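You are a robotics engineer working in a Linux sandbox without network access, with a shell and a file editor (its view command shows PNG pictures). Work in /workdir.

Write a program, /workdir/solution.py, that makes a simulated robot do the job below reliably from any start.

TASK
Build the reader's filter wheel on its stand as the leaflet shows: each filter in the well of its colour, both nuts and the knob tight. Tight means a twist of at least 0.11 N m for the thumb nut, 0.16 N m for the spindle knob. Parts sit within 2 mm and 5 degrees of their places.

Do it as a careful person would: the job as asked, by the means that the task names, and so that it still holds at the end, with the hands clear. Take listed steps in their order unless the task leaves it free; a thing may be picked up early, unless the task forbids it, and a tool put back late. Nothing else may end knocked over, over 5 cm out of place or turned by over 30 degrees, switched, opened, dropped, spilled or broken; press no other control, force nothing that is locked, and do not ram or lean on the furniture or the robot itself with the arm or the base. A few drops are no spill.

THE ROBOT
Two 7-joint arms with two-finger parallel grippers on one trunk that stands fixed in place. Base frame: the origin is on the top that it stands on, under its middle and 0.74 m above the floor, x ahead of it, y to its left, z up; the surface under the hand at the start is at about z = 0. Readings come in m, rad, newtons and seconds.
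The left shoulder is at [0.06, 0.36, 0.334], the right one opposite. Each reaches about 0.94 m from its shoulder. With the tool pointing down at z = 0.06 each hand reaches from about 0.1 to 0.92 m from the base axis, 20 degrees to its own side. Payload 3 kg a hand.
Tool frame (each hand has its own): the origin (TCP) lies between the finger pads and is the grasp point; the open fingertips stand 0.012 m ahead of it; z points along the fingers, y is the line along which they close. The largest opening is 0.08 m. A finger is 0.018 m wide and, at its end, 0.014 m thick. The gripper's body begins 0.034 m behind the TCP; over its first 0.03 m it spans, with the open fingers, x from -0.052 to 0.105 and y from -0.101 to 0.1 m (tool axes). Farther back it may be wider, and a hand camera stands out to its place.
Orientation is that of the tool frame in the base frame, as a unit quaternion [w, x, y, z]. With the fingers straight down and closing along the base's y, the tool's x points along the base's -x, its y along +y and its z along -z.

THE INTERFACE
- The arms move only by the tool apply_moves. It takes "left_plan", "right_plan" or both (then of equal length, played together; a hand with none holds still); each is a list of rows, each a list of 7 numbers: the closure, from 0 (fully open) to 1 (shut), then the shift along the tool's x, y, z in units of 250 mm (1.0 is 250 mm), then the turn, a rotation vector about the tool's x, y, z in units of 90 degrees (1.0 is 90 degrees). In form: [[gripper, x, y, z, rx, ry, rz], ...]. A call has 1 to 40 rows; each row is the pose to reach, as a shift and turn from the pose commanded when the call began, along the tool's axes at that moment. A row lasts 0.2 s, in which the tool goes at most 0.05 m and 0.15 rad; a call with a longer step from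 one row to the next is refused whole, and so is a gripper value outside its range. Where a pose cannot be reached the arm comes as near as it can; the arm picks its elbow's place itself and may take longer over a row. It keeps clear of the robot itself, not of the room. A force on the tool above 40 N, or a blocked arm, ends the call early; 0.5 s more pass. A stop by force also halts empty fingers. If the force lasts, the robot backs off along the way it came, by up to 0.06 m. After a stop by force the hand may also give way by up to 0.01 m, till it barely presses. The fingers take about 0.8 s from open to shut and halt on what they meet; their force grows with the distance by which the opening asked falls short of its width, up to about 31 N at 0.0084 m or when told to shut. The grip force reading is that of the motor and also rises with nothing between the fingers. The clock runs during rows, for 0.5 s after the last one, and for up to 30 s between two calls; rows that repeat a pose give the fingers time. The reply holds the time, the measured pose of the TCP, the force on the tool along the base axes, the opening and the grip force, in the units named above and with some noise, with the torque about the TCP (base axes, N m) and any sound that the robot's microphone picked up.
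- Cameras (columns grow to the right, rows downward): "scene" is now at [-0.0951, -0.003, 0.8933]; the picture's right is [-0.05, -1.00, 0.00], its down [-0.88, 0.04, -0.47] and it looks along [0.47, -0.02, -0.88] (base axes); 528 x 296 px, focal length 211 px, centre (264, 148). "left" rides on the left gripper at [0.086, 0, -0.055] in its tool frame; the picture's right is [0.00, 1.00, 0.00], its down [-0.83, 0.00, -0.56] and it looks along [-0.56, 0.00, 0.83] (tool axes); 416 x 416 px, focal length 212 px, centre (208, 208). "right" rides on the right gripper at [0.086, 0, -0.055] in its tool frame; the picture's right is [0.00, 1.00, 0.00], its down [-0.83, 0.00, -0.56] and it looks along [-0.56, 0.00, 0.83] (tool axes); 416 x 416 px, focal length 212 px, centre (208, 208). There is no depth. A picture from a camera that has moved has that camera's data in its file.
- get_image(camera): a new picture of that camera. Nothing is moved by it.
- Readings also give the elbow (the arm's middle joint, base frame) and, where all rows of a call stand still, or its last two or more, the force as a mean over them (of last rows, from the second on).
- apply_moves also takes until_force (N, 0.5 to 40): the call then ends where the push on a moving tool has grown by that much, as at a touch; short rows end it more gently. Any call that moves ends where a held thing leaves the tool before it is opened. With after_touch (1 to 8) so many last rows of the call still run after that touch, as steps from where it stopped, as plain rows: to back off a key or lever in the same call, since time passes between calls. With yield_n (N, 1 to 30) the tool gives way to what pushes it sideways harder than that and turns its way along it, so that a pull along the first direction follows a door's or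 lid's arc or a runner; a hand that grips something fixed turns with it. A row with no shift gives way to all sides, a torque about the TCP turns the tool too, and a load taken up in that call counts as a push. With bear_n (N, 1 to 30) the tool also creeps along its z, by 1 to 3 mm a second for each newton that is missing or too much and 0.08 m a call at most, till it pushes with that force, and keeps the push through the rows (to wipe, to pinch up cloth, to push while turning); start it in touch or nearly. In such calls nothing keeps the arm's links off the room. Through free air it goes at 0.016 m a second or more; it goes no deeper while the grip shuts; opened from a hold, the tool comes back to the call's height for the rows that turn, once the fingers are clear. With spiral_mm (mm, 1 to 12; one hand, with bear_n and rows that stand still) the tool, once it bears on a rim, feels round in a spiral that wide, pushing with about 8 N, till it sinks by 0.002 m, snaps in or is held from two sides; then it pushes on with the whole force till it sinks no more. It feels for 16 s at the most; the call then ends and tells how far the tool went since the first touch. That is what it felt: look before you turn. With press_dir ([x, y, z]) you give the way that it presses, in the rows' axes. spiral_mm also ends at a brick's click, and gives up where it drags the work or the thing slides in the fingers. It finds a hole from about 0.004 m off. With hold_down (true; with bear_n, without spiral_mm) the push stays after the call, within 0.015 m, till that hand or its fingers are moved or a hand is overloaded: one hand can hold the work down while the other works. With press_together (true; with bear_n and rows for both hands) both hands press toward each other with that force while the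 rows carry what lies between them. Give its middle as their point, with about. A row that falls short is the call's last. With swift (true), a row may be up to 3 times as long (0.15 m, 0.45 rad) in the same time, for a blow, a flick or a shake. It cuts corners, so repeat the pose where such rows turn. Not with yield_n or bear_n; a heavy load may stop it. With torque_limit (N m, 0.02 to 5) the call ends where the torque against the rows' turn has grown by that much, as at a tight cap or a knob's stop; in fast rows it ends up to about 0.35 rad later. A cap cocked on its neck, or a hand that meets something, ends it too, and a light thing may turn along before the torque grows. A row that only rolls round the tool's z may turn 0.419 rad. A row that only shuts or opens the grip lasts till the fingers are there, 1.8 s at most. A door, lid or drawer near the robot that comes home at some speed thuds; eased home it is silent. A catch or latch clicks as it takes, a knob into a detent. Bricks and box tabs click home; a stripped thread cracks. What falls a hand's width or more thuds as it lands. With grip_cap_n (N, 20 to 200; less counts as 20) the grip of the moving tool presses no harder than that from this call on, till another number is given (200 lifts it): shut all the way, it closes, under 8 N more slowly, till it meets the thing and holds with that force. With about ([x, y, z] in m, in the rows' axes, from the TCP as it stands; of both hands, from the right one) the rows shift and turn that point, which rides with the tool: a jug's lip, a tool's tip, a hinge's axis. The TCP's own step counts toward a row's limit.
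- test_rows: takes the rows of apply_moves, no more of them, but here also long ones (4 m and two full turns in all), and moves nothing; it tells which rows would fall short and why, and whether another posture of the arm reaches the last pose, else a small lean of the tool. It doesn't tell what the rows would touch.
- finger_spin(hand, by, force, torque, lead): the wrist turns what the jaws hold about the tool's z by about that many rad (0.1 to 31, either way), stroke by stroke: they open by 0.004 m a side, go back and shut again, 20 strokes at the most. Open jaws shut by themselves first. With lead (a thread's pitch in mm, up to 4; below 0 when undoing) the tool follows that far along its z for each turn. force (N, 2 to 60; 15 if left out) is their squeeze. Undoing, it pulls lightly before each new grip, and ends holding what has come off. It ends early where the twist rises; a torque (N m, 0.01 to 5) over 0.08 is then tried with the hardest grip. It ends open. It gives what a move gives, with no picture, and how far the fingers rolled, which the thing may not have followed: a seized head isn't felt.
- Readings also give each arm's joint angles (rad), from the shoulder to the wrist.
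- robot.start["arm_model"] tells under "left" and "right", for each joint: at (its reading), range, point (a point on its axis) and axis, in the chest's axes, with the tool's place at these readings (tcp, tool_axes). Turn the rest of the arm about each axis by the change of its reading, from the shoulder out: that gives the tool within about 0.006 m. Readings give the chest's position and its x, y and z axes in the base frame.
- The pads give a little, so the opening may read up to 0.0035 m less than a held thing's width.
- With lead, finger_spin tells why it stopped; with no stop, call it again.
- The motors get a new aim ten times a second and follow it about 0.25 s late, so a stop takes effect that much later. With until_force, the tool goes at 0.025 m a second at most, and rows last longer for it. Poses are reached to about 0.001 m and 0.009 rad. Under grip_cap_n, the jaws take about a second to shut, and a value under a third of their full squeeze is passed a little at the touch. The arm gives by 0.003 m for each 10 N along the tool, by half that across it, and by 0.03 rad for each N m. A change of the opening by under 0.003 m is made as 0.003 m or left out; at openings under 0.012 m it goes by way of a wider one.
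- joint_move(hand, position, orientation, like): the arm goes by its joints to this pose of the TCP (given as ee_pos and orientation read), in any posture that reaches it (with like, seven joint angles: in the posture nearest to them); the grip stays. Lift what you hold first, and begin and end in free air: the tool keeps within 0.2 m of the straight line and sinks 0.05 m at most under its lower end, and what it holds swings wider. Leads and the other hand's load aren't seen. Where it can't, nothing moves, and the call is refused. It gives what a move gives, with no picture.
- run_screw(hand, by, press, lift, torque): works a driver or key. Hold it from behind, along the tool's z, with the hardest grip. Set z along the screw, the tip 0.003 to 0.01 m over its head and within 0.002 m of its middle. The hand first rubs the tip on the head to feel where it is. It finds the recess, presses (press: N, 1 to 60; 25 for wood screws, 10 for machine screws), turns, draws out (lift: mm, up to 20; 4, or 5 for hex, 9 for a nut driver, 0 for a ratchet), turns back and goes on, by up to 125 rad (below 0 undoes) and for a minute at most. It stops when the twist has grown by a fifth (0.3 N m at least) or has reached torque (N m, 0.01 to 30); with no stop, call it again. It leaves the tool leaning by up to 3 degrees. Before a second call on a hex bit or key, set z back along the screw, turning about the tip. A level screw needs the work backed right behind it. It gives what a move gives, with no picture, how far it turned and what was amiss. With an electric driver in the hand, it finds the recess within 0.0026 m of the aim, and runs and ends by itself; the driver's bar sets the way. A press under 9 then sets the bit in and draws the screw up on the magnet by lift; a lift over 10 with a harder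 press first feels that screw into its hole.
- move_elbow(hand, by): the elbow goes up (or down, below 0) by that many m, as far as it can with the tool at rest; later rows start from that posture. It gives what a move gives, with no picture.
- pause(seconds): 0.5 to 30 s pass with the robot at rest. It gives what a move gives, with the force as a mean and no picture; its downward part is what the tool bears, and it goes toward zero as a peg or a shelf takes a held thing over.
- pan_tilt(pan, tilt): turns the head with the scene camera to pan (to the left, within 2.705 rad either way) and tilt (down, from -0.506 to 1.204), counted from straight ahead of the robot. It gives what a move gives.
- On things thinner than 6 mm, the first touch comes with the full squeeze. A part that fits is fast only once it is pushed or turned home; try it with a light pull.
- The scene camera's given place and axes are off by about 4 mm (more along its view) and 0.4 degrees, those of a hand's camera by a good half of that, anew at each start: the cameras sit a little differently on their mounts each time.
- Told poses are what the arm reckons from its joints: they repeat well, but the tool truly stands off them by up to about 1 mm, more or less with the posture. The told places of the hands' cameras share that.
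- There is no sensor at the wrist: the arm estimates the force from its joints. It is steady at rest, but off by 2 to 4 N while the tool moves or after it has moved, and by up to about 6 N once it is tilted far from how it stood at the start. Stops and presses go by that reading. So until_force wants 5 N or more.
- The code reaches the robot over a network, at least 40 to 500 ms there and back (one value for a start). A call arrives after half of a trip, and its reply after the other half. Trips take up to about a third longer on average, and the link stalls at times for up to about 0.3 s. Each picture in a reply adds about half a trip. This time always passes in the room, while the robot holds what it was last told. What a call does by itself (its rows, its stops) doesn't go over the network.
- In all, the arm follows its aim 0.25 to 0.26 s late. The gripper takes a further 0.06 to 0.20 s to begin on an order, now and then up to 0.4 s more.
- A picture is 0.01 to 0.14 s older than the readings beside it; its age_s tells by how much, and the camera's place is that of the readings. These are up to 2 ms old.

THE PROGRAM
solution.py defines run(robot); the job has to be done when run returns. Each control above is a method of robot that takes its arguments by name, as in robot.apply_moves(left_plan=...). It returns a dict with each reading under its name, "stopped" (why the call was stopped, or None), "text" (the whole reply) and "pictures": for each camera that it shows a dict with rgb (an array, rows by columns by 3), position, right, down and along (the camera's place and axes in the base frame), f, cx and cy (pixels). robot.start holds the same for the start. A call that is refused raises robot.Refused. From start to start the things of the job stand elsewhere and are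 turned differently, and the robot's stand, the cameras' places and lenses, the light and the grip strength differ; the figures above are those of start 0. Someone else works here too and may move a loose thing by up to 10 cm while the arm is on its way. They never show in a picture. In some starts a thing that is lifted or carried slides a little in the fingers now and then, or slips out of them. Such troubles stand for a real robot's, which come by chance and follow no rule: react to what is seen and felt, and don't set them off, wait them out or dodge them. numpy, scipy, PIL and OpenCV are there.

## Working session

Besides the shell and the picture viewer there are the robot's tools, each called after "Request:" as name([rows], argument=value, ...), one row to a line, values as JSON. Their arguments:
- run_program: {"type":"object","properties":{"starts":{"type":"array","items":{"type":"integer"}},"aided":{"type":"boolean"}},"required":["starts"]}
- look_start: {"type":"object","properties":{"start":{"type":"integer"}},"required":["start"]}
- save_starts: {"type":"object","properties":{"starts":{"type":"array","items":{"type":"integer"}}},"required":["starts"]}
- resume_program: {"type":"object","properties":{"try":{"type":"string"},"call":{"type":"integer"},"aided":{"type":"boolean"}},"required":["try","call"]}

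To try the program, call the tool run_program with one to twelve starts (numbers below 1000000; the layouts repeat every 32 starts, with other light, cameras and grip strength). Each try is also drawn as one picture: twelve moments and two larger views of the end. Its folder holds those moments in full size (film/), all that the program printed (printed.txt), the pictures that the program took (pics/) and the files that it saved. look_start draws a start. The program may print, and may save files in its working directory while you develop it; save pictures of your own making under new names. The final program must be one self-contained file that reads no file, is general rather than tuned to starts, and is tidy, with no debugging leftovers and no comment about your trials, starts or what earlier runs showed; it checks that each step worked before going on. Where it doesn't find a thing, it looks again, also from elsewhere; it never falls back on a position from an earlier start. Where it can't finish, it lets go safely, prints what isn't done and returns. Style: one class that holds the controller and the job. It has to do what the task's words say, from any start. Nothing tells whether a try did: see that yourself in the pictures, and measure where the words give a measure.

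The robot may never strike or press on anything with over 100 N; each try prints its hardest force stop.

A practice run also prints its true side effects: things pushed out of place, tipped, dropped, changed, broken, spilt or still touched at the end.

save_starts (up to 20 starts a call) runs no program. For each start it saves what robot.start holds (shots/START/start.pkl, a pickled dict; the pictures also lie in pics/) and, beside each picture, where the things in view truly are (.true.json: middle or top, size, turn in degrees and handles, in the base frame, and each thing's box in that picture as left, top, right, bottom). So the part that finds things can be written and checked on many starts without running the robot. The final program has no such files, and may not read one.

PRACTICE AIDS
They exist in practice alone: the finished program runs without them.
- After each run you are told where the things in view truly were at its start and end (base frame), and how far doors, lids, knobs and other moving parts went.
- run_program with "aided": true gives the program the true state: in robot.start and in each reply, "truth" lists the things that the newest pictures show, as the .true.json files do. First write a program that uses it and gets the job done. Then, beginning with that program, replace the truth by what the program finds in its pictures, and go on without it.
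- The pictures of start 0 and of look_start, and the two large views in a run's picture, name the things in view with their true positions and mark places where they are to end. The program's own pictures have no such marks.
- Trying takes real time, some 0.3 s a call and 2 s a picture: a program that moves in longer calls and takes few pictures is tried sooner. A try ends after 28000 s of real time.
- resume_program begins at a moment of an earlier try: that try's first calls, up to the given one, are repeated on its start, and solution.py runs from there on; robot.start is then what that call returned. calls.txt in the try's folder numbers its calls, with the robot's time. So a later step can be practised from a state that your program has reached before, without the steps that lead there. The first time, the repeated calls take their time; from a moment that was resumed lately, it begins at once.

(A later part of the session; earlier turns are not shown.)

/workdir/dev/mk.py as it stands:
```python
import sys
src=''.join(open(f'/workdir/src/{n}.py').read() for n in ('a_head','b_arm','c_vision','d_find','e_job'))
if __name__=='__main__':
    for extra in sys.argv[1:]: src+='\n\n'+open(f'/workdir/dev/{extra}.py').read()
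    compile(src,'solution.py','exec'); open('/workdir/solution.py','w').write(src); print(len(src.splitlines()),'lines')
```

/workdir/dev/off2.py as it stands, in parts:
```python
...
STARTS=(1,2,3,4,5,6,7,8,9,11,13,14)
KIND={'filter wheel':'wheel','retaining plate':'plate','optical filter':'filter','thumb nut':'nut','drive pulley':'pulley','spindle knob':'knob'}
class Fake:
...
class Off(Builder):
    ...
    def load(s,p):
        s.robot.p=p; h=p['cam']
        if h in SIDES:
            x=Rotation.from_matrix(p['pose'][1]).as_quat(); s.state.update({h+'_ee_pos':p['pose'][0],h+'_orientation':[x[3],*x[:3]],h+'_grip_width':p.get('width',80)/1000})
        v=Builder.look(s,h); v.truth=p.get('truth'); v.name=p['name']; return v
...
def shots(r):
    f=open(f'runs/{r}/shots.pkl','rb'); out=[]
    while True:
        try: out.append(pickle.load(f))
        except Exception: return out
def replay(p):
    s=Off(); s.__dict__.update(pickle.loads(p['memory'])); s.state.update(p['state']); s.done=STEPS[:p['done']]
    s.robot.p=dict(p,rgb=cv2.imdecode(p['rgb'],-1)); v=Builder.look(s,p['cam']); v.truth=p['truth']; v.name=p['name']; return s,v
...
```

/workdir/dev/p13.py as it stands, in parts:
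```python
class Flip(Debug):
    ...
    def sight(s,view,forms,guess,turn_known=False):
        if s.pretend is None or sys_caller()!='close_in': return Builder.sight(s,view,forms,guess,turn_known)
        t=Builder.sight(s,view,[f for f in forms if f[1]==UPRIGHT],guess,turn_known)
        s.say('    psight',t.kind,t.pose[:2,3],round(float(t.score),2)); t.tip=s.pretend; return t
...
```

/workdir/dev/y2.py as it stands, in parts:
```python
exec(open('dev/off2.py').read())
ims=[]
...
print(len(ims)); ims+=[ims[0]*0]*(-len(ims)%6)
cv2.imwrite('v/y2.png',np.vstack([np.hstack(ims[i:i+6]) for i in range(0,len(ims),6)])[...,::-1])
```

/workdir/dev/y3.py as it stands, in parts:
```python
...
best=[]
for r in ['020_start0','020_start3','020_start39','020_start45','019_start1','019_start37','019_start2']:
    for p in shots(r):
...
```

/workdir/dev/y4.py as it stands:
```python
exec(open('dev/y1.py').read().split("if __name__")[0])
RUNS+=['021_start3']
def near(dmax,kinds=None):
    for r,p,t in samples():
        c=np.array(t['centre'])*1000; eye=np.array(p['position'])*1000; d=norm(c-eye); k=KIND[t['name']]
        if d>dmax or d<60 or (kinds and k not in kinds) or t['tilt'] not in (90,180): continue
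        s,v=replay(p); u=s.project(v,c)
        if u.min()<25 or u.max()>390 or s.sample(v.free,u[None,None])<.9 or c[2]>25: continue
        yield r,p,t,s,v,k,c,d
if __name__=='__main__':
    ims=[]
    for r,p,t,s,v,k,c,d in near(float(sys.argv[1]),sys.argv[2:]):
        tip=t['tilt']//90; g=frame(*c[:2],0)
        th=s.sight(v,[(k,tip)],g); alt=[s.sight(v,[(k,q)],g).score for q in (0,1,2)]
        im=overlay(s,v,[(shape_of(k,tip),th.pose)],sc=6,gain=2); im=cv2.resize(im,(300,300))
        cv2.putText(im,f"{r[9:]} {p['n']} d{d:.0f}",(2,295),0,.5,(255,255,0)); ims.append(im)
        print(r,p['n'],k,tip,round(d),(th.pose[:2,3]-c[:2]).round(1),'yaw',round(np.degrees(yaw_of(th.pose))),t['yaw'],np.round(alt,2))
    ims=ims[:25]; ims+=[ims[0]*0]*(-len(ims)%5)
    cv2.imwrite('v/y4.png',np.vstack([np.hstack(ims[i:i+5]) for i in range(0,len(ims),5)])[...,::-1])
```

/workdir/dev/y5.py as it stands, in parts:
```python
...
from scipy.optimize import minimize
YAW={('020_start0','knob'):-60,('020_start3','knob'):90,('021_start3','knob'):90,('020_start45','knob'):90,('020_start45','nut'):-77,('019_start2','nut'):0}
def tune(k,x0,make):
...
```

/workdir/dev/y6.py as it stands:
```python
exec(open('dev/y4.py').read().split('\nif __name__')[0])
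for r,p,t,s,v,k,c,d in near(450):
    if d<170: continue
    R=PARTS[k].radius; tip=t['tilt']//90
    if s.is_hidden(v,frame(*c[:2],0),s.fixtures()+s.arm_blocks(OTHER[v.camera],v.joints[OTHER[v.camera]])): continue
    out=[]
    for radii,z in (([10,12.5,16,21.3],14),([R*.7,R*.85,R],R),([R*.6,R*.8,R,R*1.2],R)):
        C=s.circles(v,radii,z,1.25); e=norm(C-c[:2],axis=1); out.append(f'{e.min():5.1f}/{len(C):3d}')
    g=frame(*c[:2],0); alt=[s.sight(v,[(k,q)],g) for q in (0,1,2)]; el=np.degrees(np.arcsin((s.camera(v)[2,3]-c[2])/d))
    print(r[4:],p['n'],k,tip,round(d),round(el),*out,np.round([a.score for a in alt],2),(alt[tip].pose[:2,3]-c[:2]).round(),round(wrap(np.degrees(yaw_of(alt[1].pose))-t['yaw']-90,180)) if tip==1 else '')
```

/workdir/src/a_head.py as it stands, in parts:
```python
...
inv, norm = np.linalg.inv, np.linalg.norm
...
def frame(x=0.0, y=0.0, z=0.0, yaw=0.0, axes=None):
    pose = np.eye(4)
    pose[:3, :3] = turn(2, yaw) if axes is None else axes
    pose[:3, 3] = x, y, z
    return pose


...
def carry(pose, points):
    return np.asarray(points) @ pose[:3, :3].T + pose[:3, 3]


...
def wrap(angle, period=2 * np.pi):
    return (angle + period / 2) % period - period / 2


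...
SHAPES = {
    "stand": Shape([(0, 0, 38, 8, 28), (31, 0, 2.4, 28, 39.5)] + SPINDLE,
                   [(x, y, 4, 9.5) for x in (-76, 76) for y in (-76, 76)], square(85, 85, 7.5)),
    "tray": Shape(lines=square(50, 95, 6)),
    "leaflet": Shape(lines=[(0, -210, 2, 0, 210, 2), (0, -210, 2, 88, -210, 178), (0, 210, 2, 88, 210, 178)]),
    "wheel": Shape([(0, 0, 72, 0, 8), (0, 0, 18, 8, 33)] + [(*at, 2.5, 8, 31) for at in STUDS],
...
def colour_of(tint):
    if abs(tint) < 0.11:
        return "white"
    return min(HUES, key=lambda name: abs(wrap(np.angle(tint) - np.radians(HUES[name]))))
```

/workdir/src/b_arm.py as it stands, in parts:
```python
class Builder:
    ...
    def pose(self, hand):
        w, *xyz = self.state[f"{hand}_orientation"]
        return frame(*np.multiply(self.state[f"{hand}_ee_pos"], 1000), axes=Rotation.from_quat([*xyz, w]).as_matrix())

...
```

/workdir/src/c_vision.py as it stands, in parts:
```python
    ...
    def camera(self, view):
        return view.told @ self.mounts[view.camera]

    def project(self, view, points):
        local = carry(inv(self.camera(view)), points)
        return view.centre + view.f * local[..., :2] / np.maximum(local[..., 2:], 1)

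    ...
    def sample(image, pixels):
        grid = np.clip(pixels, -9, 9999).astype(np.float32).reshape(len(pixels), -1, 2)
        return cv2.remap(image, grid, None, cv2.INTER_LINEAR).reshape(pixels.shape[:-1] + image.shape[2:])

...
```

```bash
cd /workdir && sed -i 's/np.arcsin((s.camera(v)\[2,3\]-c\[2\])\/d)/np.arcsin(min(1,(s.camera(v)[2,3]-c[2])\/d))/' dev/y6.py && python3 dev/y6.py > /tmp/y6.txt; sort -k3,4 -k5n /tmp/y6.txt | awk 'NR%2==0' | cut -c1-120; wc -l /tmp/y6.txt
```

```text
start3 241 filter 1 191 63   2.3/  7   1.3/  9   3.1/ 10 [0.38 0.51 0.37] [1. 0.] 1
start3 259 filter 1 191 63   2.7/  6   5.7/  7   5.7/  7 [0.41 0.79 0.39] [-1. -0.] 0
start3 228 filter 1 192 62   0.8/ 17   1.7/ 20   1.7/ 20 [0.47 0.68 0.44] [-0. -0.] -2
start3 247 filter 1 192 63  11.0/ 16   3.3/ 21   1.8/ 22 [0.45 0.73 0.48] [-1. -1.] 0
start3 332 filter 1 196 60   2.3/ 27   4.2/ 29   4.4/ 33 [0.47 0.75 0.46] [-0. -0.] -1
start45 135 filter 1 200 60  11.5/ 37   2.3/ 39   0.5/ 44 [0.45 0.86 0.44] [-0.  0.] 0
start3 211 filter 1 236 24 156.1/ 11 154.2/ 12 155.2/ 13 [0.49 0.67 0.5 ] [-1. -1.] 4
start3 320 filter 1 242 45   7.7/ 35   7.7/ 40   5.9/ 46 [0.53 0.87 0.53] [-0.  0.] 0
start39 141 filter 1 259 64   3.7/ 77   3.7/105   3.5/116 [0.36 0.65 0.36] [1. 2.] -5
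start39 164 filter 1 262 85   3.8/ 96   6.5/113   3.9/148 [0.37 0.63 0.35] [-0.  1.] -1
start3 178 filter 1 265 79   1.3/ 47   1.6/ 51   1.6/ 53 [0.59 0.6  0.58] [-1.  0.] -1
start3 100 filter 1 271 53  12.5/ 21  11.4/ 20  11.4/ 23 [0.47 0.84 0.48] [-2.  2.] 0
start39 161 filter 1 273 71   2.5/103   3.2/130   3.2/147 [0.36 0.53 0.36] [-1. -2.] -5
start3 209 filter 1 276 38   9.7/ 31   5.9/ 29   7.2/ 40 [0.55 0.85 0.57] [-0. -0.] -1
start45 117 filter 1 277 81   4.5/ 80   5.7/ 91   4.6/ 95 [0.4  0.72 0.38] [0. 2.] -1
start3 215 filter 1 290 36   7.5/ 27   7.6/ 30   7.7/ 31 [0.36 0.7  0.34] [ 0. -1.] -3
start45 168 filter 1 295 63   5.6/ 56   4.4/ 68   7.0/ 76 [0.51 0.68 0.52] [0. 2.] 0
start0 168 filter 1 309 58   4.5/ 67   6.2/ 73   8.0/ 88 [0.37 0.38 0.37] [ 2. -1.] 0
start3 180 filter 1 310 57   7.8/ 47   6.5/ 45   6.5/ 54 [0.52 0.59 0.52] [-1.  1.] -1
start45 175 filter 1 320 56   7.6/ 67   6.7/ 76   6.4/ 87 [0.42 0.82 0.43] [2. 0.] 0
start3 187 filter 1 363 46   6.7/ 48   5.7/ 54   5.7/ 61 [0.65 0.88 0.65] [-0. -1.] 1
start3 175 filter 1 376 44   1.0/ 82   6.0/ 95   1.1/109 [0.53 0.86 0.52] [ 0. -0.] -1
start39 144 filter 1 448 22 103.3/ 41 103.0/ 37 102.0/ 41 [0.28 0.65 0.27] [3. 2.] -7
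start3 215 filter 2 196 63   2.0/ 27   1.5/ 30   1.9/ 31 [0.85 0.32 0.85] [ 1. -1.] 
start3 209 filter 2 197 63   0.7/ 31   1.1/ 29   0.7/ 40 [0.85 0.43 0.85] [ 0. -1.] 
start3 302 filter 2 197 64   1.5/ 32   0.9/ 38   0.9/ 41 [0.73 0.37 0.73] [-1.  1.] 
start3 314 filter 2 197 64   1.3/ 27   1.3/ 33   1.3/ 34 [0.78 0.38 0.77] [-0. -1.] 
start3 283 filter 2 202 61   1.4/ 44   2.6/ 41   2.6/ 46 [0.91 0.49 0.92] [-1.  1.] 
start3 224 filter 2 230 26  24.7/  6  21.9/  6  21.9/  6 [0.9  0.04 0.9 ] [2. 1.] 
start3 277 filter 2 263 42  11.0/ 41   9.2/ 47   9.2/ 55 [0.81 0.61 0.81] [1. 3.] 
start3 190 filter 2 279 73   1.4/109   1.4/124   1.4/147 [0.79 0.38 0.8 ] [0. 1.] 
start3 285 filter 2 285 21 119.6/ 13 117.9/ 13 104.8/ 16 [0.72 0.38 0.71] [-3. -0.] 
start3 328 filter 2 304 20 185.5/  8 183.7/ 10 186.5/ 11 [0.67 0.5  0.68] [0. 5.] 
start3 283 filter 2 320 33   2.6/ 44   5.1/ 41   5.1/ 46 [0.78 0.4  0.78] [-3. -0.] 
start3 190 filter 2 330 54   0.5/109   1.7/124   1.7/147 [0.85 0.58 0.85] [-1. -1.] 
start3 182 filter 2 336 53   1.1/ 92   1.7/100   1.7/115 [0.76 0.63 0.76] [1. 0.] 
start3 185 filter 2 349 49   1.1/ 79   1.3/ 76   1.3/ 86 [0.83 0.65 0.83] [0. 1.] 
start3 173 filter 2 404 28  29.8/ 20 112.0/ 24 113.1/ 31 [0.71 0.65 0.71] [-1. -0.] 
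start3 203 filter 2 440 24 117.3/ 41 118.1/ 41 118.1/ 51 [0.76 0.68 0.76] [0. 3.] 
start3 338 knob 1 188 63   0.8/ 25   1.2/ 23   1.2/ 26 [0.65 0.67 0.47] [-1. -0.] 0
start3 326 knob 1 189 62   3.6/ 38   2.4/ 34   2.4/ 38 [0.71 0.72 0.39] [-1.  3.] 0
start3 283 knob 1 200 57   1.9/ 44   2.1/ 41   2.1/ 48 [0.47 0.67 0.37] [-1. -0.] 1
start3 241 knob 1 207 54   6.5/  7   8.7/  6   7.6/ 10 [0.58 0.78 0.48] [-1.  3.] 0
start3 271 knob 1 216 51  13.0/ 38   6.2/ 35  11.2/ 41 [0.46 0.68 0.35] [-0.  0.] 0
start3 291 knob 1 222 25  20.3/ 14  20.3/ 15  20.6/ 15 [0.36 0.71 0.29] [-0. -2.] -2
start0 84 knob 1 234 68   9.1/ 27  11.5/ 29   9.0/ 32 [0.55 0.56 0.44] [-0.  1.] 1
start39 66 knob 1 262 54   1.9/ 46   0.6/ 48   0.6/ 50 [0.69 0.69 0.43] [ 1. -0.] 0
start3 289 knob 1 263 40   6.7/ 36   7.7/ 40   7.9/ 38 [0.61 0.75 0.41] [-0. -2.] -1
start3 65 knob 1 267 53   1.8/ 47   0.9/ 44   0.9/ 50 [0.66 0.7  0.56] [ 0. -1.] 0
start45 64 knob 1 268 55   1.9/ 39   2.2/ 37   2.2/ 40 [0.61 0.74 0.51] [2. 1.] 0
start0 171 knob 1 270 74   2.3/ 51   2.3/ 52   2.3/ 53 [0.53 0.65 0.43] [0. 0.] 0
start39 158 knob 1 276 69   1.5/ 56   2.5/ 53   2.5/ 60 [0.49 0.62 0.39] [1. 2.] 1
start3 187 knob 1 287 63   0.9/ 48   0.9/ 56   0.9/ 62 [0.67 0.69 0.51] [-0. -1.] 0
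start45 168 knob 1 292 63   9.8/ 56   7.4/ 56   9.7/ 61 [0.54 0.42 0.45] [-4.  1.] 11
start39 141 knob 1 304 49   1.7/ 77   3.6/ 88   3.6/ 92 [0.61 0.74 0.49] [2. 1.] 0
start45 89 knob 1 312 44   8.7/ 55   2.6/ 57  11.3/ 60 [0.64 0.76 0.51] [-1.  1.] 0
start45 103 knob 1 325 60   0.9/ 71   2.1/ 65   2.1/ 72 [0.77 0.72 0.57] [0. 1.] 1
start39 149 knob 1 328 51   6.3/ 43   7.9/ 40   7.9/ 44 [0.55 0.82 0.49] [-0.  2.] 0
start0 173 knob 1 340 50   0.4/ 57   2.1/ 59   2.1/ 61 [0.64 0.72 0.53] [-0. -0.] 0
start39 153 knob 1 355 46   6.8/ 87   5.0/ 76   1.5/ 90 [0.64 0.71 0.48] [ 1. -2.] -1
start3 182 knob 1 362 45  14.4/ 92   1.9/ 88   1.9/ 98 [0.6  0.68 0.49] [-0. -0.] -4
start3 131 knob 1 409 40  18.7/ 44  21.3/ 41  20.1/ 45 [0.37 0.6  0.38] [-6.  0.] -19
start39 113 knob 1 421 39   8.6/ 57  11.2/ 52  10.4/ 61 [0.54 0.67 0.42] [3. 2.] 1
start45 106 nut 1 186 72   2.3/ 41   0.9/ 48   0.9/ 61 [0.49 0.21 0.45] [0. 1.] -19
start45 117 nut 1 275 90   0.7/ 80   0.7/116   0.7/144 [0.45 0.49 0.44] [-0.  0.] 2
start45 175 nut 1 290 68   2.2/ 67   2.2/105   2.2/121 [0.46 0.48 0.45] [ 2. -4.] 3
start0 175 nut 1 314 58   0.7/ 97   2.2/137   1.1/152 [0.56 0.52 0.48] [3. 1.] 59
start45 168 nut 1 319 57   1.8/ 56   2.7/ 85   1.0/ 99 [0.64 0.58 0.49] [3. 2.] -69
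start45 173 nut 1 330 54  10.5/ 84   6.6/108   6.6/130 [0.39 0.39 0.52] [1. 0.] -70
start0 165 nut 1 348 55   3.2/ 91   2.5/132   2.5/151 [0.52 0.43 0.41] [4. 1.] -76
start45 131 nut 1 420 40   5.5/ 86   1.5/113   1.5/144 [0.52 0.69 0.44] [ 1. -1.] 3
start2 325 nut 2 283 71   1.6/ 43   1.4/ 57   1.4/ 75 [0.93 0.48 0.86] [-1. -0.] 
start39 99 nut 2 309 68   4.8/ 67   3.7/ 98   3.7/124 [0.87 0.5  0.83] [1. 1.] 
start39 146 nut 2 402 41   9.0/ 75   1.3/104   4.5/137 [0.63 0.59 0.66] [0. 1.] 
start3 340 pulley 1 239 21 116.1/  9 130.3/  6  52.5/  9 [0.03 0.64 0.02] [-0. -4.] 2
start3 180 pulley 1 253 84   2.7/ 47   4.1/ 34   6.0/ 38 [0.2  0.69 0.18] [ 0. -1.] 1
start0 84 pulley 1 261 54   6.1/ 27   6.2/ 21   4.6/ 21 [0.44 0.67 0.44] [-0. -0.] 0
start3 100 pulley 1 268 51  22.4/ 21  10.2/ 13  10.3/ 15 [0.19 0.56 0.19] [-1. -0.] 0
start0 90 pulley 1 287 4 207.0/  1 221.5/  1 223.3/  2 [0.09 0.57 0.1 ] [ 2. -0.] 0
start0 136 pulley 1 311 63  11.6/ 70  16.5/ 46   8.4/ 59 [0.37 0.72 0.37] [-0. -2.] -1
start0 88 pulley 1 349 18  87.7/ 13  99.3/  9  98.7/  9 [0.11 0.46 0.11] [ 3. -1.] -1
start0 180 pulley 1 383 41  32.1/ 66   8.3/ 42   8.3/ 44 [0.26 0.51 0.26] [ 3. -1.] 0
164 /tmp/y6.txt
```

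```bash
cd /workdir && grep -B3 -A1 -E "left the tool|slid in|slipped" runs/01[5-9]*/printed.txt runs/020*/printed.txt | cut -c1-230
```

```text
runs/016_start0/printed.txt-[246 308]      apply_moves {'until_force': 15} [536.6 356.4  15.9] F [0.4, 1.9, 1.6] T 0.01 w 0.0623 |  
runs/016_start0/printed.txt-[247 308]     sight plate white 0.00/0 [536.03 355.59] yaw 12.0 score 0.39 tcp [536.6 356.4  15.9]
runs/016_start0/printed.txt-[254 317]     grasp [-0.03  0.   15.91] w 46.300000000000004 [ 0.96 -0.95 -0.01] [-0.   -0.   -0.01] 0.59 [ 0.93 -1.06 -0.67] [0.28 0.14 0.  ] 0.62
runs/016_start0/printed.txt:retaining plate: it has slid in the fingers; trying again.
runs/016_start0/printed.txt-[259 326]      apply_moves {'until_force': 15} [300.4 149.2  16.8] F [-1.1, 2.7, -1.8] T -0.11 w 0.0463 |  
--
runs/016_start0/printed.txt-[269 340]     sight plate white 0.00/0 [299.78 150.14] yaw -15.4 score 0.51 tcp [300.  150.6  16.9]
runs/016_start0/printed.txt-[272 346]    posture off [-0.19 -0.    0.19  0.   -0.   -0.   -0.  ]
runs/016_start0/printed.txt-[275 347]     grasp [ 0.53  0.   16.9 ] w 47.0 [-0.37  0.36  0.  ] [ 0. -0.  0.] 0.36 [-0.07  0.39 -1.48] [ 0.06 -0.28 -0.  ] 0.74
runs/016_start0/printed.txt:retaining plate: it has slid in the fingers; trying again.
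runs/016_start0/printed.txt-[280 356]      apply_moves {'until_force': 15} [299.7 150.1  17. ] F [-0.1, 0.6, -0.9] T -0.11 w 0.047 |  
--
runs/016_start13/printed.txt-[173 272]      apply_moves {'until_force': 15} [495.  -26.2  19.9] F [1.3, 0.0, 0.6] T 0.03 w 0.0389 |  
runs/016_start13/printed.txt-[174 272]     sight filter yellow 0.35/54 [495.45 -26.53] yaw -0.0 score 0.78 tcp [495.  -26.2  19.9]
runs/016_start13/printed.txt-[180 281]     grasp [-0.44  0.   19.9 ] w 23.5 [-2.15 -0.89 -0.  ] [-0.  0.  0.] 0.7 [-1.95 -0.79  0.21] [-0.26  1.66 -0.01] 0.69
runs/016_start13/printed.txt:yellow filter: it has slid in the fingers; trying again.
runs/016_start13/printed.txt-[185 291]      apply_moves {'until_force': 15} [ 451.1 -180.9   22. ] F [-0.7, 1.0, 3.9] T 0.15 w 0.0235 |  
--
runs/016_start3/printed.txt-[195 285]      apply_moves {'until_force': 15} [146.5  17.5  19.6] F [0.2, 1.7, 0.8] T 0.06 w 0.0385 |  
runs/016_start3/printed.txt-[196 285]     sight filter green 0.27/130 [146.42  17.6 ] yaw 0.0 score 0.70 tcp [146.5  17.5  19.6]
runs/016_start3/printed.txt-[202 292]     grasp [-0.02  0.   19.6 ] w 23.599999999999998 [-0.82  1.37  0.  ] [0. 0. 0.] 0.65 [-1.75  1.22  0.84] [ 0.33  0.72 -0.01] 0.65
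runs/016_start3/printed.txt:green filter: it has slid in the fingers; trying again.
runs/016_start3/printed.txt-[207 302]      apply_moves {'until_force': 15} [419.7 -90.3  20. ] F [0.9, 0.4, -0.2] T 0.07 w 0.0236 |  
--
runs/016_start3/printed.txt-[215 310]      apply_moves {'until_force': 15} [421.6 -89.4  19.3] F [0.3, 0.3, -0.1] T -0.06 w 0.0394 |  
runs/016_start3/printed.txt-[216 310]     sight filter green 0.26/127 [421.51 -89.26] yaw 120.2 score 0.60 tcp [421.6 -89.4  19.3]
runs/016_start3/printed.txt-[222 318]     grasp [ 0.15  0.   19.3 ] w 23.0 [0.83 1.26 0.  ] [-0. -0. -0.] 0.6 [ 0.69  1.29 -0.44] [-0.12 -1.46  0.  ] 0.5
runs/016_start3/printed.txt:green filter: it has slid in the fingers; trying again.
runs/016_start3/printed.txt-[227 326]      apply_moves {'until_force': 15} [420.  -90.1  20.1] F [0.2, 1.3, 2.8] T 0.06 w 0.023 |  
--
runs/016_start3/printed.txt-[253 356]      apply_moves {'until_force': 15} [431.8 454.5  16.3] F [-0.3, -0.5, 1.0] T -0.11 w 0.0621 |  
runs/016_start3/printed.txt-[254 356]     sight plate white 0.00/0 [431.51 454.86] yaw -57.0 score 0.52 tcp [431.8 454.5  16.3]
runs/016_start3/printed.txt-[260 364]     grasp [ 0.41  0.   16.3 ] w 47.199999999999996 [0.41 0.01 0.  ] [-0.    0.    0.01] 0.26 [ 2.42  0.2  -1.41] [ 0.1 -0.2 -0. ] 0.69
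runs/016_start3/printed.txt:retaining plate: it has slid in the fingers; trying again.
runs/016_start3/printed.txt-[261 366] REFUSED joint_move {'hand': 'left', 'position': array([0.21, 0.24, 0.13]), 'orientation': [-0.000947196299221227, 0.8232884131003455, -0.5676188780143927, 0.0020250914960462233], 'like': array
--
runs/016_start3/printed.txt-[334 530]     sight plate white 0.00/0 [392.27 298.49] yaw 72.0 score 0.51 tcp [392.3 298.9  16.5]
runs/016_start3/printed.txt-[337 538]    posture off [-0.52 -0.    0.51  0.   -0.02  0.    0.02]
runs/016_start3/printed.txt-[340 539]     grasp [-0.27  0.   16.5 ] w 47.199999999999996 [0.91 0.71 0.01] [-0.   -0.    0.01] 0.62 [ 1.09  0.89 -0.7 ] [-0.04 -0.25 -0.  ] 0.71
runs/016_start3/printed.txt:retaining plate: it has slid in the fingers; trying again.
runs/016_start3/printed.txt-[341 541] REFUSED joint_move {'hand': 'left', 'position': array([0.21, 0.24, 0.13]), 'orientation': [0.002649791202962176, 0.9943710699982167, -0.10589232804620122, 0.0024430755489630264], 'like': array
--
runs/016_start7/printed.txt-[248 346]     sight plate white 0.00/0 [389.44 238.98] yaw -59.7 score 0.47 tcp [389.9 239.7  16.4]
runs/016_start7/printed.txt-[251 352]    posture off [-0.22  0.    0.22  0.   -0.01 -0.    0.01]
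runs/016_start7/printed.txt-[254 353]     grasp [ 0.04  0.   16.4 ] w 46.199999999999996 [-1.07 -0.28 -0.  ] [ 0.  0. -0.] 0.44 [-1.01 -0.18 -1.15] [-0.05 -0.09 -0.  ] 0.72
runs/016_start7/printed.txt:retaining plate: it has slid in the fingers; trying again.
runs/016_start7/printed.txt-[259 361]      apply_moves {'until_force': 15} [389.8 240.4  16.9] F [0.0, -0.7, -2.3] T 0.04 w 0.0462 |  
--
runs/017_start4/printed.txt-[47 92]     sight wheel white 0.00/0 [175.19 114.18] yaw -124.1 score 0.67 tcp [175.4 114.4  29.4]
runs/017_start4/printed.txt-[51 102]    posture off [-0.63  0.    0.63 -0.   -0.    0.01  0.  ]
runs/017_start4/printed.txt-[54 103]     grasp [ 0.27  0.   29.4 ] w 35.1 [0.44 0.24 0.  ] [-0.    0.   -0.37] 0.25 [0.1  0.   0.18] [-0.29  0.04 -0.45] 0.24
runs/017_start4/printed.txt:wheel: it has slid in the fingers; trying again.
runs/017_start4/printed.txt-[59 112]      apply_moves {'until_force': 15} [330.4 150.2  32.2] F [-1.5, -0.8, 6.0] T 0.29 w 0.0351  |  
--
runs/017_start4/printed.txt-[295 435]     sight plate white 0.00/0 [382.44 344.27] yaw -87.9 score 0.51 tcp [382.2 344.8  42.6]
runs/017_start4/printed.txt-[296 437]      apply_moves {'until_force': 15} [382.4 343.5  17.3] F [1.2, 0.3, 1.7] T 0.0 w 0.0621  |  
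runs/017_start4/printed.txt-[297 437]     sight plate white 0.00/0 [382.37 344.47] yaw -88.0 score 0.37 tcp [382.4 343.5  17.3]
runs/017_start4/printed.txt:[299 441]      apply_moves {} [383.  344.1  80.9] F [0.0, 1.1, -1.0] T -0.19 w 0.0003  | stopped in row 2 (left hand): the held thing left the tool; the commanded pose is now the measured one 
runs/017_start4/printed.txt:retaining plate: it slipped out of the fingers; trying again.
runs/017_start4/printed.txt-[300 442] == retaining plate
--
runs/019_start2/printed.txt-[319 495]     sight nut white 0.00/0 [ 178.64 -209.5 ] yaw -0.3 score 0.87 tcp [ 178.4 -209.    42.1]
runs/019_start2/printed.txt-[320 497]      apply_moves {'until_force': 15} [ 179.2 -209.7   16.4] F [0.6, -0.2, 0.5] T 0.13 w 0.0343  |  
runs/019_start2/printed.txt-[321 497]     sight nut white 0.00/0 [ 178.63 -209.34] yaw -0.3 score 0.91 tcp [ 179.2 -209.7   16.4]
runs/019_start2/printed.txt:[323 500]      apply_moves {} [ 178.9 -208.7  126.3] F [0.9, -0.7, -0.7] T 0.11 w 0.0  | stopped in row 4 (left hand): the held thing left the tool; the commanded pose is now the measured one 
runs/019_start2/printed.txt:thumb nut 2: it slipped out of the fingers; trying again.
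runs/019_start2/printed.txt-[323 500] == thumb nut 2
```

```bash
cd /workdir && cat > dev/y7.py <<'EOF'
exec(open('dev/off2.py').read())
def unwrap(s,v,pose,shape):
    P=pose@shape.lie; eye=carry(inv(P),s.camera(v)[:3,3]); az=np.arctan2(eye[1],eye[0])+np.radians(np.arange(-60,61,2))
    Z=np.arange(2,12.1,.5); pts=np.stack(np.broadcast_arrays(12.5*np.cos(az)[None],12.5*np.sin(az)[None],Z[:,None]),-1)
    px=s.project(v,carry(P,pts)); return s.sample(v.tone,px),s.sample(v.free,px),Z
out=[]
for r in ['021_start3','020_start0','020_start39','020_start45','019_start1','019_start37','019_start2','019_start38','017_start4','017_start14','016_start7']:
    try: S=shots(r)
    except Exception: continue
    for p in S:
        if p['cam']=='scene': continue
        for t in p['truth'] or []:
            if t['name']=='optical filter' and t['centre'][2]<.009 and t['tilt'] in (0,180):
                c=np.array(t['centre'])*1000; eye=np.array(p['position'])*1000; d=norm(c-eye)
                if d>140 or norm(c[:2]-np.array(p['state'][p['cam']+'_ee_pos'][:2])*1000)>10: continue
                s,v=replay(p); th=s.sight(v,[('filter',0)],frame(*c[:2],0))
                el=np.degrees(np.arcsin((eye-c)[2]/d)); az=wrap(np.degrees(np.arctan2(*(eye-c)[1::-1]))-t['yaw']+(90 if t['tilt']==0 else -90),360)
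                out.append((r,p['n'],t['tilt'],d,el,az,colour_of(th.tint),*unwrap(s,v,th.pose,SHAPES['filter'])))
pickle.dump(out,open('/tmp/y7.pkl','wb')); print(len(out))
L=[o for o in out if abs(o[5])<60][:60]
ims=[]
for o in L:
    im=o[7]**2; im=cv2.resize(np.clip(im*120/np.median(im.max(2)),0,255).astype(np.uint8)[::-1],(244,110),interpolation=cv2.INTER_CUBIC); cv2.putText(im,f'{o[0][9:]} d{o[3]:.0f} e{o[4]:.0f} t{o[2]}',(2,108),0,.4,(255,255,255)); ims.append(im)
ims+=[ims[0]*0]*(-len(ims)%6)
cv2.imwrite('v/y2.png',np.vstack([np.hstack(ims[i:i+6]) for i in range(0,len(ims),6)])[...,::-1])
EOF
python3 dev/y7.py
```

```text
159
```

View /workdir/v/y2.png

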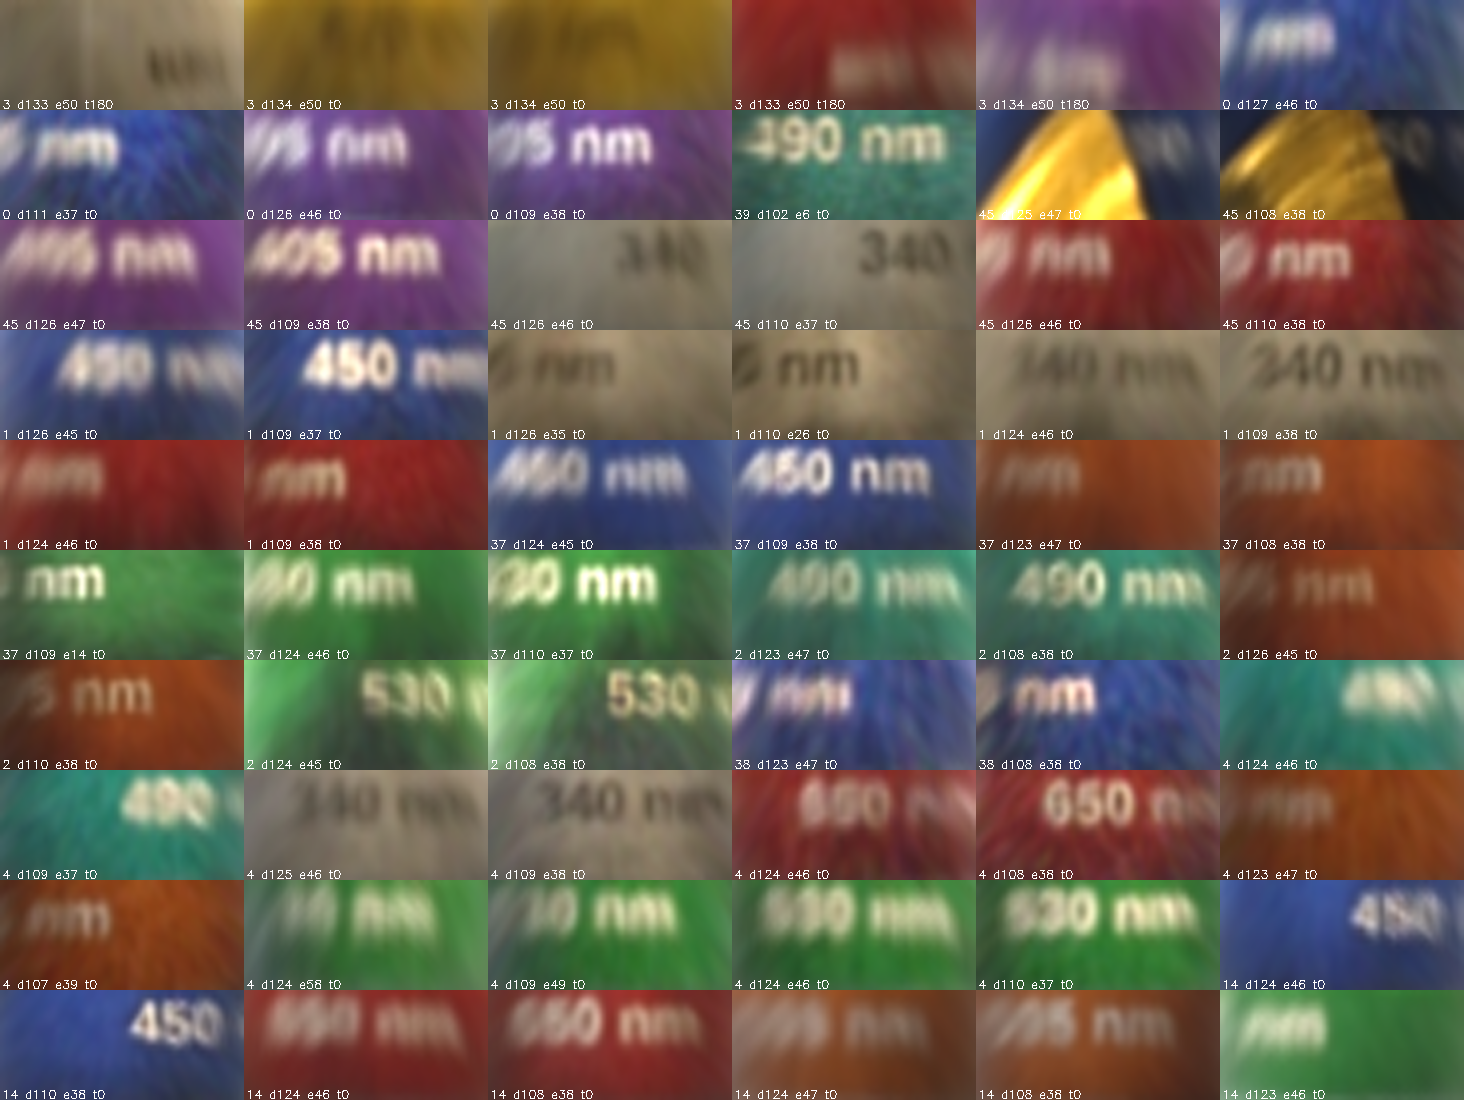

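```bash
cd /workdir && cat > dev/y8.py <<'EOF'
import pickle,numpy as np,cv2
from scipy.ndimage import gaussian_filter1d as g
O=pickle.load(open('/tmp/y7.pkl','rb')); np.set_printoptions(precision=2,suppress=True,linewidth=170)
def stat(o,s1,s2,step=1):
    T,Z=o[7],o[9]; up=T[(Z>=8)&(Z<=10)].mean(0).mean(-1); lo=T[(Z>=4)&(Z<=6)].mean(0).mean(-1)
    f=lambda a:np.mean((g(a,s1,mode='nearest')-g(a,s2,mode='nearest'))[3:-3]**2)
    return (f(up)-f(lo))*(1 if o[2]==0 else -1)*100
def stat2(o,dark):
    T,Z=o[7].mean(-1),o[9]; b=lambda z:T[abs(Z-z)<=1].mean(0)
    sg=-1 if o[6] in('white','yellow') else 1
    up=b(8.75)-(T[Z==12][0]+b(5))/2; lo=b(5.25)-(T[Z==2][0]+b(9))/2
    return sg*(up-lo).mean()*(1 if o[2]==0 else -1)
for s1,s2 in((.5,3),(1,3),(1,5),(2,6)):
    S=np.array([stat(o,s1,s2) for o in O]); A=np.array([abs(o[5]) for o in O]); D=np.array([o[3] for o in O])
    print(s1,s2,'label',np.sort(S[A<50])[:9],np.median(S[A<50]),'none',np.sort(S[A>50])[:8])
S=np.array([stat(o,1,3) for o in O])
for i in np.argsort(S)[:8]: print(O[i][:2],O[i][2],round(O[i][3]),round(O[i][5]),O[i][6],round(S[i],2))
for i in [i for i in np.argsort(S) if A[i]<50][:10]: print('L',O[i][:2],O[i][2],round(O[i][3]),round(O[i][5]),O[i][6],round(S[i],2))
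EOF
python3 dev/y8.py
```

```text
0.5 3 label [-10.73   0.18   0.24   0.85   0.9    1.27   1.38   1.42   1.97] 5.2839317 none [-1.54 -0.47 -0.32 -0.13 -0.1  -0.1  -0.08 -0.08]
1 3 label [-7.93  0.13  0.16  0.49  0.63  0.75  0.75  0.75  0.89] 2.4893794 none [-1.13 -0.31 -0.19 -0.08 -0.07 -0.06 -0.06 -0.06]
1 5 label [-28.98   0.33   0.4    1.17   1.23   1.3    1.52   1.68   2.23] 6.5328875 none [-3.92 -0.59 -0.41 -0.39 -0.21 -0.15 -0.13 -0.13]
2 6 label [-27.4    0.2    0.24   0.56   0.7    0.73   0.9    0.95   1.08] 4.6381907 none [-3.54 -0.45 -0.3  -0.28 -0.15 -0.14 -0.13 -0.12]
('020_start45', 108) 0 125 -46 blue -7.93
('020_start0', 92) 0 103 -153 teal -1.13
('019_start1', 80) 0 108 152 teal -0.31
('020_start0', 142) 0 123 102 white -0.19
('020_start39', 132) 0 124 134 white -0.08
('020_start39', 134) 0 108 134 white -0.07
('017_start4', 200) 0 109 -171 yellow -0.06
('019_start1', 78) 0 123 151 teal -0.06
L ('020_start45', 108) 0 125 -46 blue -7.93
L ('021_start3', 279) 0 134 32 yellow 0.13
L ('021_start3', 273) 0 134 -24 yellow 0.16
L ('019_start1', 134) 0 126 43 white 0.49
L ('021_start3', 346) 180 134 35 violet 0.63
L ('020_start45', 137) 0 126 -49 white 0.75
L ('019_start1', 149) 0 124 -2 white 0.75
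L ('020_start45', 139) 0 110 -48 white 0.75
L ('016_start7', 176) 0 123 20 yellow 0.89
L ('019_start1', 136) 0 110 42 white 1.11
```

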